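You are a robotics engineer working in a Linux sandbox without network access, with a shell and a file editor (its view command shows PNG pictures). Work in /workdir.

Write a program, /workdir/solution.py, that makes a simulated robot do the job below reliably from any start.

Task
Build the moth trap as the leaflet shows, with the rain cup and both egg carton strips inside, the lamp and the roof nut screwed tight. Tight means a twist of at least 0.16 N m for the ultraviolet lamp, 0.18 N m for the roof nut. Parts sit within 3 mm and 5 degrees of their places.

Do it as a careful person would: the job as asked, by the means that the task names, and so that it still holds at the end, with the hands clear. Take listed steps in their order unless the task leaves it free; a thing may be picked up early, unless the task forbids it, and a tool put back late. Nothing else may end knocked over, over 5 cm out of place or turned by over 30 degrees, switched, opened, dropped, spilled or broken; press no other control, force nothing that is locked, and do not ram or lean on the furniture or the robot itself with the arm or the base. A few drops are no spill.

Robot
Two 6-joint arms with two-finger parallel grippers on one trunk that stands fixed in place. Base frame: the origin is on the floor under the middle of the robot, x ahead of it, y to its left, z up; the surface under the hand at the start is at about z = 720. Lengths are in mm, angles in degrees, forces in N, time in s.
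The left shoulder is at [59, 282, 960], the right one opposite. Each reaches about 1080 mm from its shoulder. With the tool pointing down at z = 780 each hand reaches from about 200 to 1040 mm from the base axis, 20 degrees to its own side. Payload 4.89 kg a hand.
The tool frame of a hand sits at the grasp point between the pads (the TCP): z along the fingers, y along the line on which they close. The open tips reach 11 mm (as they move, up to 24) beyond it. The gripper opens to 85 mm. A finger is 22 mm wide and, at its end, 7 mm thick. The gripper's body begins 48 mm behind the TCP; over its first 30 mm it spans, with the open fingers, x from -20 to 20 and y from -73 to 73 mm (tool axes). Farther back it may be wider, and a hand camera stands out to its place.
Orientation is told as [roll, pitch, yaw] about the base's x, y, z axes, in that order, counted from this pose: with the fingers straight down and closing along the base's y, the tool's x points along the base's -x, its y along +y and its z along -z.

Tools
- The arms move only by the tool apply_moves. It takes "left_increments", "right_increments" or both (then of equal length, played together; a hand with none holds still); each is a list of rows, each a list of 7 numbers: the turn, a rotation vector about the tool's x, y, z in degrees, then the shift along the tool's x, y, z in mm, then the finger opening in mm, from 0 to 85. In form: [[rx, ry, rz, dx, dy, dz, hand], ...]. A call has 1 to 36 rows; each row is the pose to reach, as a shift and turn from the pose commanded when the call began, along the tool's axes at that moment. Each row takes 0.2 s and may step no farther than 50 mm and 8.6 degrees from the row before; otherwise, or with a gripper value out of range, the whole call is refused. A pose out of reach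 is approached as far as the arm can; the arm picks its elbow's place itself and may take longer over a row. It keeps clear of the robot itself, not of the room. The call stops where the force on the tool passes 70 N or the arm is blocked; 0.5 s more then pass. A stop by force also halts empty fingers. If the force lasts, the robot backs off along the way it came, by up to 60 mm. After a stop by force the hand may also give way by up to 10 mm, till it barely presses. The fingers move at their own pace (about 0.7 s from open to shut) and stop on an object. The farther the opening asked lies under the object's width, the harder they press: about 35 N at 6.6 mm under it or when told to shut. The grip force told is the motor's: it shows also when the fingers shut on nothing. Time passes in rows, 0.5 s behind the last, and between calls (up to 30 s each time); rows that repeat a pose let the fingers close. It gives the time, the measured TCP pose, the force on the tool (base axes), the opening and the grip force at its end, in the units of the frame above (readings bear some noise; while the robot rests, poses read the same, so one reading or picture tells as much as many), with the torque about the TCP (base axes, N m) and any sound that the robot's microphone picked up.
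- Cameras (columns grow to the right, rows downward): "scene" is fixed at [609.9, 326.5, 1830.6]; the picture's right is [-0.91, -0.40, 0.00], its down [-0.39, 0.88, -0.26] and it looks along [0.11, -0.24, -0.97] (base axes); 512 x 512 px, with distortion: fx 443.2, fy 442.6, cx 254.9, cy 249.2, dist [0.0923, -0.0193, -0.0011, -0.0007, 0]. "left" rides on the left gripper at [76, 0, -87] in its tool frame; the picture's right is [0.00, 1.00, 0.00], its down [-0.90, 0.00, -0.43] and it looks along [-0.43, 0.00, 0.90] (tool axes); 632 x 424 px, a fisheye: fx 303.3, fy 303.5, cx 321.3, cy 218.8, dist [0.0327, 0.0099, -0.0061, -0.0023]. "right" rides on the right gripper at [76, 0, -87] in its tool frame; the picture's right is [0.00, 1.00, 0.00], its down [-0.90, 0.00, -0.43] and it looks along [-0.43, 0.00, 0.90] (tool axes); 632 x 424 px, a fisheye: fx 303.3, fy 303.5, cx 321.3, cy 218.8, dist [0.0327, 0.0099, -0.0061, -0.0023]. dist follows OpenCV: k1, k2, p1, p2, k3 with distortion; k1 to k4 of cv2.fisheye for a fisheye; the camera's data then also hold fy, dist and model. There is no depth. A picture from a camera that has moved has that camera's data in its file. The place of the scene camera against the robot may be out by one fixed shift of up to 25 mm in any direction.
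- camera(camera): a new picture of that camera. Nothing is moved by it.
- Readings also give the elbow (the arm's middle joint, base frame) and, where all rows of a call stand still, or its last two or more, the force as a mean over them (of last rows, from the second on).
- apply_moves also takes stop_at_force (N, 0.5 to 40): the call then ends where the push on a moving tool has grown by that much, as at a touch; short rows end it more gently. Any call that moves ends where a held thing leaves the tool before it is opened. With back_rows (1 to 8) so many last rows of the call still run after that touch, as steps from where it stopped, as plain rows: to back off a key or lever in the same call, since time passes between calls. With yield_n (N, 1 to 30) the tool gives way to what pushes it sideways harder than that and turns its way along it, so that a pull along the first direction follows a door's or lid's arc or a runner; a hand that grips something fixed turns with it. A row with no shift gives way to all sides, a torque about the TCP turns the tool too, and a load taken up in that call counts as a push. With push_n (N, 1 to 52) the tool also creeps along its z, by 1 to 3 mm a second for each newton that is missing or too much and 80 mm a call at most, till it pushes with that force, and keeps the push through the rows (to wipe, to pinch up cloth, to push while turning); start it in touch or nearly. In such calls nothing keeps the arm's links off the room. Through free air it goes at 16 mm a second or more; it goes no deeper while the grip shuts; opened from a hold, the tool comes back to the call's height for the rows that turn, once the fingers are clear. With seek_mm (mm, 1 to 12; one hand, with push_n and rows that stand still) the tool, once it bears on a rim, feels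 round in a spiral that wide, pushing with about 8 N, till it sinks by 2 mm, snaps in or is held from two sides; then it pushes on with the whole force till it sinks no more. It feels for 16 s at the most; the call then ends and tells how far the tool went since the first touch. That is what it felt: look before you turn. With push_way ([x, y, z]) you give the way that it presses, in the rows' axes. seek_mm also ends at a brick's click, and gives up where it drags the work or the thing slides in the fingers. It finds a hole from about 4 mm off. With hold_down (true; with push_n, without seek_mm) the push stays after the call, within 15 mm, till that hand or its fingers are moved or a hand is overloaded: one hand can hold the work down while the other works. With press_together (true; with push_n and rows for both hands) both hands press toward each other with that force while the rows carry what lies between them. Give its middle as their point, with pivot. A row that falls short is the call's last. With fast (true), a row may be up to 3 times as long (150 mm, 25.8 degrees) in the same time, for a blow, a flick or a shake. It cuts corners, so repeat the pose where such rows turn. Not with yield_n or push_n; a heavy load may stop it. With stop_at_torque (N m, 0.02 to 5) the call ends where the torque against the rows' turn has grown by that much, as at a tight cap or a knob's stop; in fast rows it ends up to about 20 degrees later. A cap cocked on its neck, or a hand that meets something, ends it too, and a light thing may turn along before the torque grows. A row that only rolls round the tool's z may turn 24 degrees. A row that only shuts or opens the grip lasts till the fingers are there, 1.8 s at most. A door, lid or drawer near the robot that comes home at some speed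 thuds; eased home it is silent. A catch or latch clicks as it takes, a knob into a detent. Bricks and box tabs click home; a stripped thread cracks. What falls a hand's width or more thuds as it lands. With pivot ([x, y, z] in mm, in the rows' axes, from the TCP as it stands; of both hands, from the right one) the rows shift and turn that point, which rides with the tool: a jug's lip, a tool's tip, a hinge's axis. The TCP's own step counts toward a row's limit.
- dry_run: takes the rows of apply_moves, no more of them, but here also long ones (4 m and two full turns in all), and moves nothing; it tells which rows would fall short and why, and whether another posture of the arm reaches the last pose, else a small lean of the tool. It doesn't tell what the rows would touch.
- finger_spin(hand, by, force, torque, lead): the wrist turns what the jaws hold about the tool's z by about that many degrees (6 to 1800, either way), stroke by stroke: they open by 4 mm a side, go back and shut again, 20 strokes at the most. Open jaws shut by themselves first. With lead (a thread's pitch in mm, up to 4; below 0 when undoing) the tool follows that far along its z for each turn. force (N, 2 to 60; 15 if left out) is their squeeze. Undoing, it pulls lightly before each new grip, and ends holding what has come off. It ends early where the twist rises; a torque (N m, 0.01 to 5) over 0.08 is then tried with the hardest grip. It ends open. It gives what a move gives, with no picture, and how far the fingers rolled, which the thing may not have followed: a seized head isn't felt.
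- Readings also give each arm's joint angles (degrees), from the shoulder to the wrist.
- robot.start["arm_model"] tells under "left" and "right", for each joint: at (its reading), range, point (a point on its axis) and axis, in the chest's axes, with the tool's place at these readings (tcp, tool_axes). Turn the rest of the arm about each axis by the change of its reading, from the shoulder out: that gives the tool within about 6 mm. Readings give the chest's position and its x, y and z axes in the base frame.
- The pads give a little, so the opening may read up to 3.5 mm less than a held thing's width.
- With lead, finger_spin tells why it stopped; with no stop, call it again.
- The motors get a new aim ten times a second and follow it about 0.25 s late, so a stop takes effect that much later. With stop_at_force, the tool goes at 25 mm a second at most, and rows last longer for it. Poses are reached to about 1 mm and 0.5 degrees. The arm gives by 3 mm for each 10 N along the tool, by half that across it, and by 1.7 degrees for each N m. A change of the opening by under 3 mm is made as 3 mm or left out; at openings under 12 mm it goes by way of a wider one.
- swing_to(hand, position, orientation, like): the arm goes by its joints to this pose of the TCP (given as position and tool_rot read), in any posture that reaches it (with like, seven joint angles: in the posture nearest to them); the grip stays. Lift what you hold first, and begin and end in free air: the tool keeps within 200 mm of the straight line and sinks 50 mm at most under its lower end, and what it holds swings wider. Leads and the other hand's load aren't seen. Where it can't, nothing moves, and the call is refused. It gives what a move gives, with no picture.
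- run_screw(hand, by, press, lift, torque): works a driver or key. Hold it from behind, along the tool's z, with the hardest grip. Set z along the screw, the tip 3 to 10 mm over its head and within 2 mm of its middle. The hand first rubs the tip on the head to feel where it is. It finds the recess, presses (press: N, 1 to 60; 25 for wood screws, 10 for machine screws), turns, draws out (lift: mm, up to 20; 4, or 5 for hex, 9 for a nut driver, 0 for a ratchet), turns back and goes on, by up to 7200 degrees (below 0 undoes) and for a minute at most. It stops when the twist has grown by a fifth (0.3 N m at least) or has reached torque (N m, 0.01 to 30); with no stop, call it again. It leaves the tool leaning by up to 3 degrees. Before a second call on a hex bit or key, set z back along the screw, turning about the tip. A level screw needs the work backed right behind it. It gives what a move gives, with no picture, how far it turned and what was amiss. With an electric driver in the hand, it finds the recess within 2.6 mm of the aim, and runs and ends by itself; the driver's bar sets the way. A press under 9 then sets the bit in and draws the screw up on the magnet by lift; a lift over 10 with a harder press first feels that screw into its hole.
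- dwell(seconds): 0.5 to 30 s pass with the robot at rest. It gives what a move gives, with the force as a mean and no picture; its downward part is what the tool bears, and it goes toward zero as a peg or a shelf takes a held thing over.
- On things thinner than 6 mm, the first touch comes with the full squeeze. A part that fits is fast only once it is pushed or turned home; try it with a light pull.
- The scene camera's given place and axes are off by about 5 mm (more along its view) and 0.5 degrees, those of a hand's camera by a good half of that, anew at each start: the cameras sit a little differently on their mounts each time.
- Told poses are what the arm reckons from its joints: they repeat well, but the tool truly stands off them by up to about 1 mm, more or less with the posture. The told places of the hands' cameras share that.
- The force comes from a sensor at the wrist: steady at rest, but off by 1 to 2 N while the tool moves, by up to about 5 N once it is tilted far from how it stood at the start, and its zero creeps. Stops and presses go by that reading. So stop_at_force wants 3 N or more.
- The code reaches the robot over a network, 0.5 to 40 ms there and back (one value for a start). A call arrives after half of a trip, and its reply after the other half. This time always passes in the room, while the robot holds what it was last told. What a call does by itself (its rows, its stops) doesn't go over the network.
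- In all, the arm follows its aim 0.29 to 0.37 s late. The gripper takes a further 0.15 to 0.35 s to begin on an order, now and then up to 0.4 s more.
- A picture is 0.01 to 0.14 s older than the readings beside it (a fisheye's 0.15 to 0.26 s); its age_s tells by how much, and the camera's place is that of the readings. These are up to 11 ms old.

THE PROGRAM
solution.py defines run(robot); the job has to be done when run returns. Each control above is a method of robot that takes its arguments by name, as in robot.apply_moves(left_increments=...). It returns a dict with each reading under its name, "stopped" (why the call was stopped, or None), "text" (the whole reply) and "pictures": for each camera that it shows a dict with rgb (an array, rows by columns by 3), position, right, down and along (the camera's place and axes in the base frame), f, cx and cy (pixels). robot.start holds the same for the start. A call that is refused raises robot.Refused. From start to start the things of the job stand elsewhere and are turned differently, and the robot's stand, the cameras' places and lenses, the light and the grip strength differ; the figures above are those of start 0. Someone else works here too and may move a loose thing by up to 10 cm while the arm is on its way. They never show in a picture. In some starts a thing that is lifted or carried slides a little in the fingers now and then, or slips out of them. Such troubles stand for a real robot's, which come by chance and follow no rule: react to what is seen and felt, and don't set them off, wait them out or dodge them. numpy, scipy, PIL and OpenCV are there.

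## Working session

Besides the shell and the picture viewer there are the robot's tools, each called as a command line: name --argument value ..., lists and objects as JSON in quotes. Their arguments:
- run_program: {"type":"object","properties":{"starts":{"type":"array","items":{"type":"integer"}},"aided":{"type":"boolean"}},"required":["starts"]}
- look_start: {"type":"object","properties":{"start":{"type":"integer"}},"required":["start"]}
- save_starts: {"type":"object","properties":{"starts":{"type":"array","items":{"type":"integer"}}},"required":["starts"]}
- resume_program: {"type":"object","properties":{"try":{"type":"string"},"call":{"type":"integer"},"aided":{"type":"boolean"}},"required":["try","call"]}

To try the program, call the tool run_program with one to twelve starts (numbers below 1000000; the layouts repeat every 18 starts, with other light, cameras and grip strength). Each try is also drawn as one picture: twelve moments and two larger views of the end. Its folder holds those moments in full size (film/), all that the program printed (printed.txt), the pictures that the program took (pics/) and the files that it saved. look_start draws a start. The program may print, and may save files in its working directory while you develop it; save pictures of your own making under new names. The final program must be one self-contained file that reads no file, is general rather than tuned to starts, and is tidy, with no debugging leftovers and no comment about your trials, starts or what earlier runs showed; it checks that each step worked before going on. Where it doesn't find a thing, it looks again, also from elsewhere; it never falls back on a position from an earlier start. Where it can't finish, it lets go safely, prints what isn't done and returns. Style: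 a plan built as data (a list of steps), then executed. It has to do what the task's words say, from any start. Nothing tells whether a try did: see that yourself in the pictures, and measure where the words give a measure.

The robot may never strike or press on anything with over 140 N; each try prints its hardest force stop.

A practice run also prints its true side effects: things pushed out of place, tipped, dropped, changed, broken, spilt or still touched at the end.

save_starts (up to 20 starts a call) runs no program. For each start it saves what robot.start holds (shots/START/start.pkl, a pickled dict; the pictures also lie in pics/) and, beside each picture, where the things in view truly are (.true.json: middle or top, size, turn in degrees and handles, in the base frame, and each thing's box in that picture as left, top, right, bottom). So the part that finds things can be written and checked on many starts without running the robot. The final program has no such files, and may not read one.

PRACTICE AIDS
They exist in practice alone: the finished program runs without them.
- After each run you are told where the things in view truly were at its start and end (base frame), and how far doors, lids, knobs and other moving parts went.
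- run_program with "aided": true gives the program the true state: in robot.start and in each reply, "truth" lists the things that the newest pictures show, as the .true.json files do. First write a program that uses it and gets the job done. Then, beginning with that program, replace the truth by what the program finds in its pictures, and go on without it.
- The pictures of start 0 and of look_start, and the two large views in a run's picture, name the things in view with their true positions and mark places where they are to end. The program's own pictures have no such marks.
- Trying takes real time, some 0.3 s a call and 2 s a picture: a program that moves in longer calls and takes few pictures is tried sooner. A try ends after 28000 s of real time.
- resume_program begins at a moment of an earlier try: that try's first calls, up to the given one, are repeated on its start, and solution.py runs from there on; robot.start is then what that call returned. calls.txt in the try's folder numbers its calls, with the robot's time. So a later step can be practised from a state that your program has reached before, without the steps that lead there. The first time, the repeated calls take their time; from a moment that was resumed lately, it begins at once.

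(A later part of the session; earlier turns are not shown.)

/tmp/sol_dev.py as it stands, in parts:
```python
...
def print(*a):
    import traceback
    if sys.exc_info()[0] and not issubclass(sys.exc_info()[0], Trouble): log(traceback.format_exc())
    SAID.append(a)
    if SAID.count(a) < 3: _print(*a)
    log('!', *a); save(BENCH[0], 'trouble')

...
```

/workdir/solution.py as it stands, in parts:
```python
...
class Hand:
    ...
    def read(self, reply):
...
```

View /workdir/v/m.png

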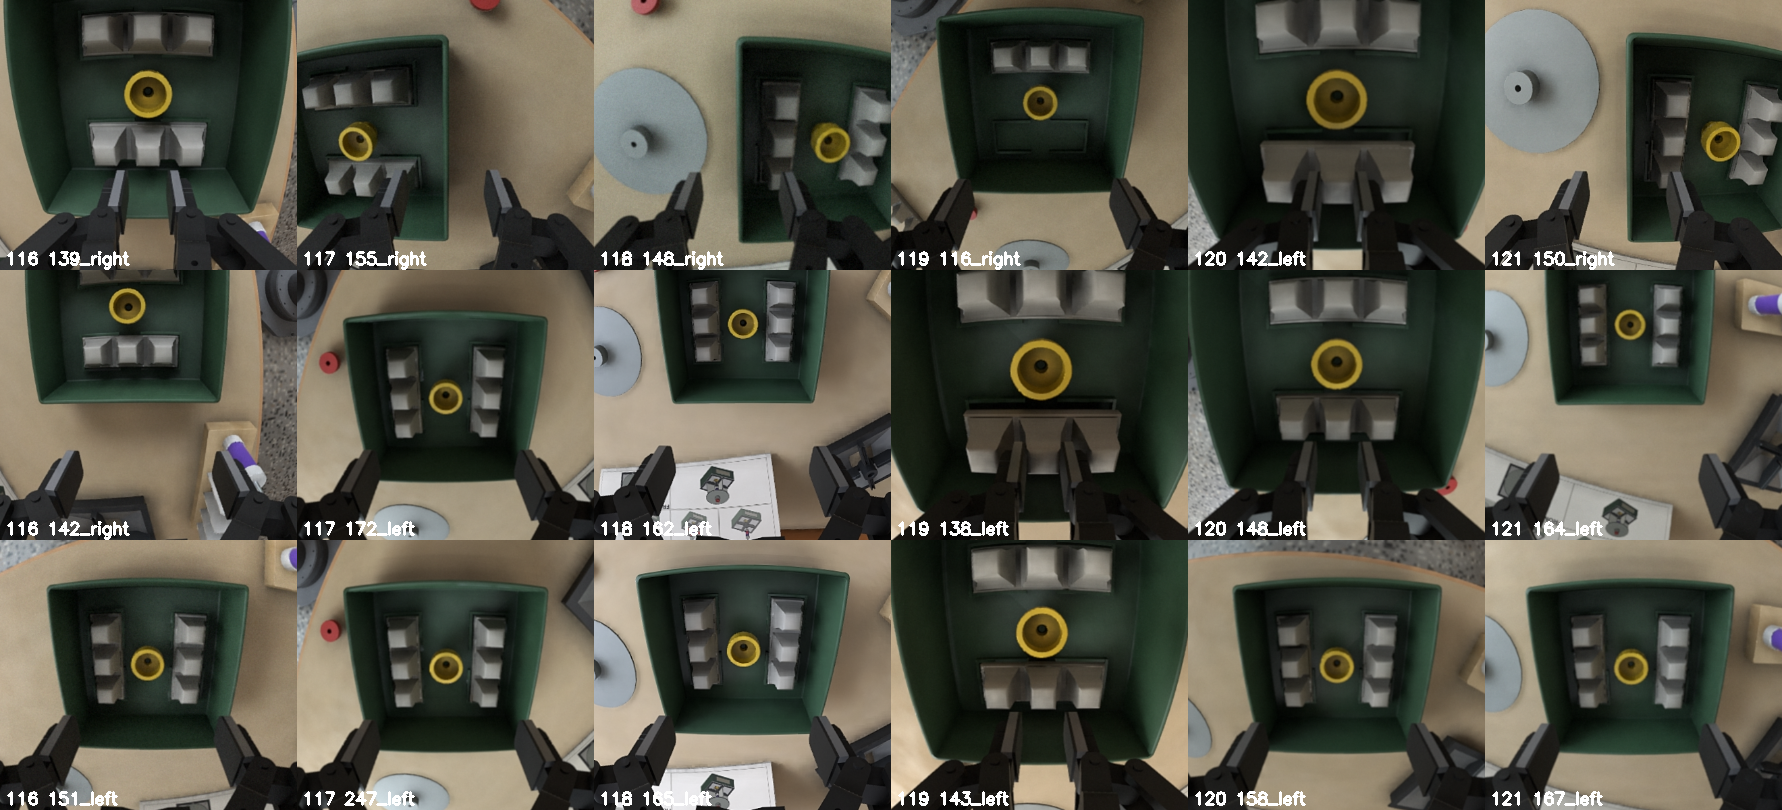

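View /workdir/runs/070_start117/film.png

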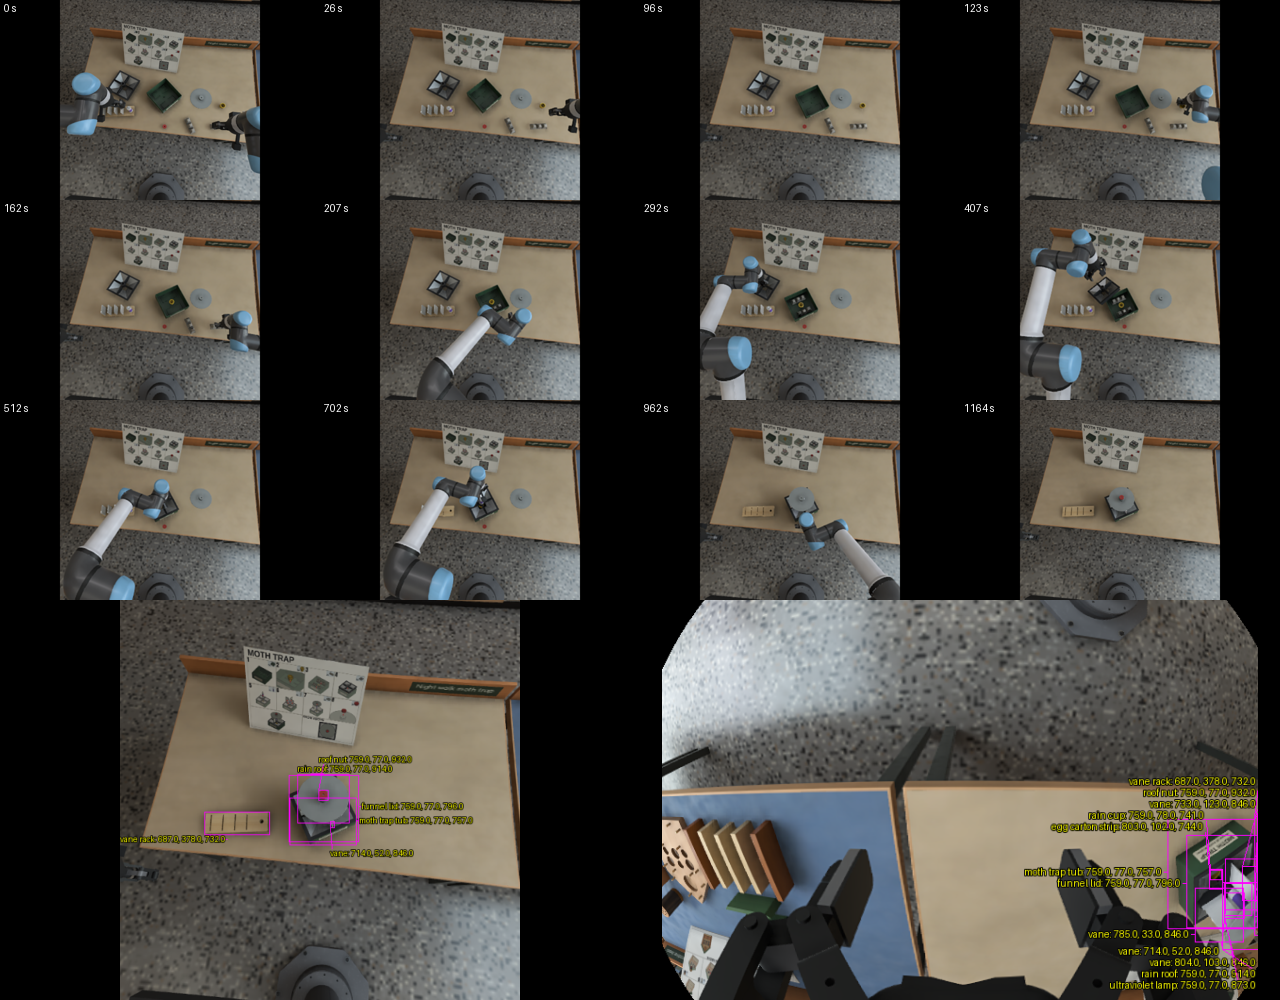

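```bash
cd /workdir && md5sum solution.py && cat src_v11/p*.py | md5sum && python3 -c "import ast;ast.parse(open('solution.py').read());print('parses')" && wc -l solution.py && grep -nE "truth|open\(|pickle|imwrite|imread|np\.load|np\.save" solution.py | head
```

```text
5911a9d6b732bada01059bc7adeff3ff  solution.py
5911a9d6b732bada01059bc7adeff3ff  -
parses
2222 solution.py
```

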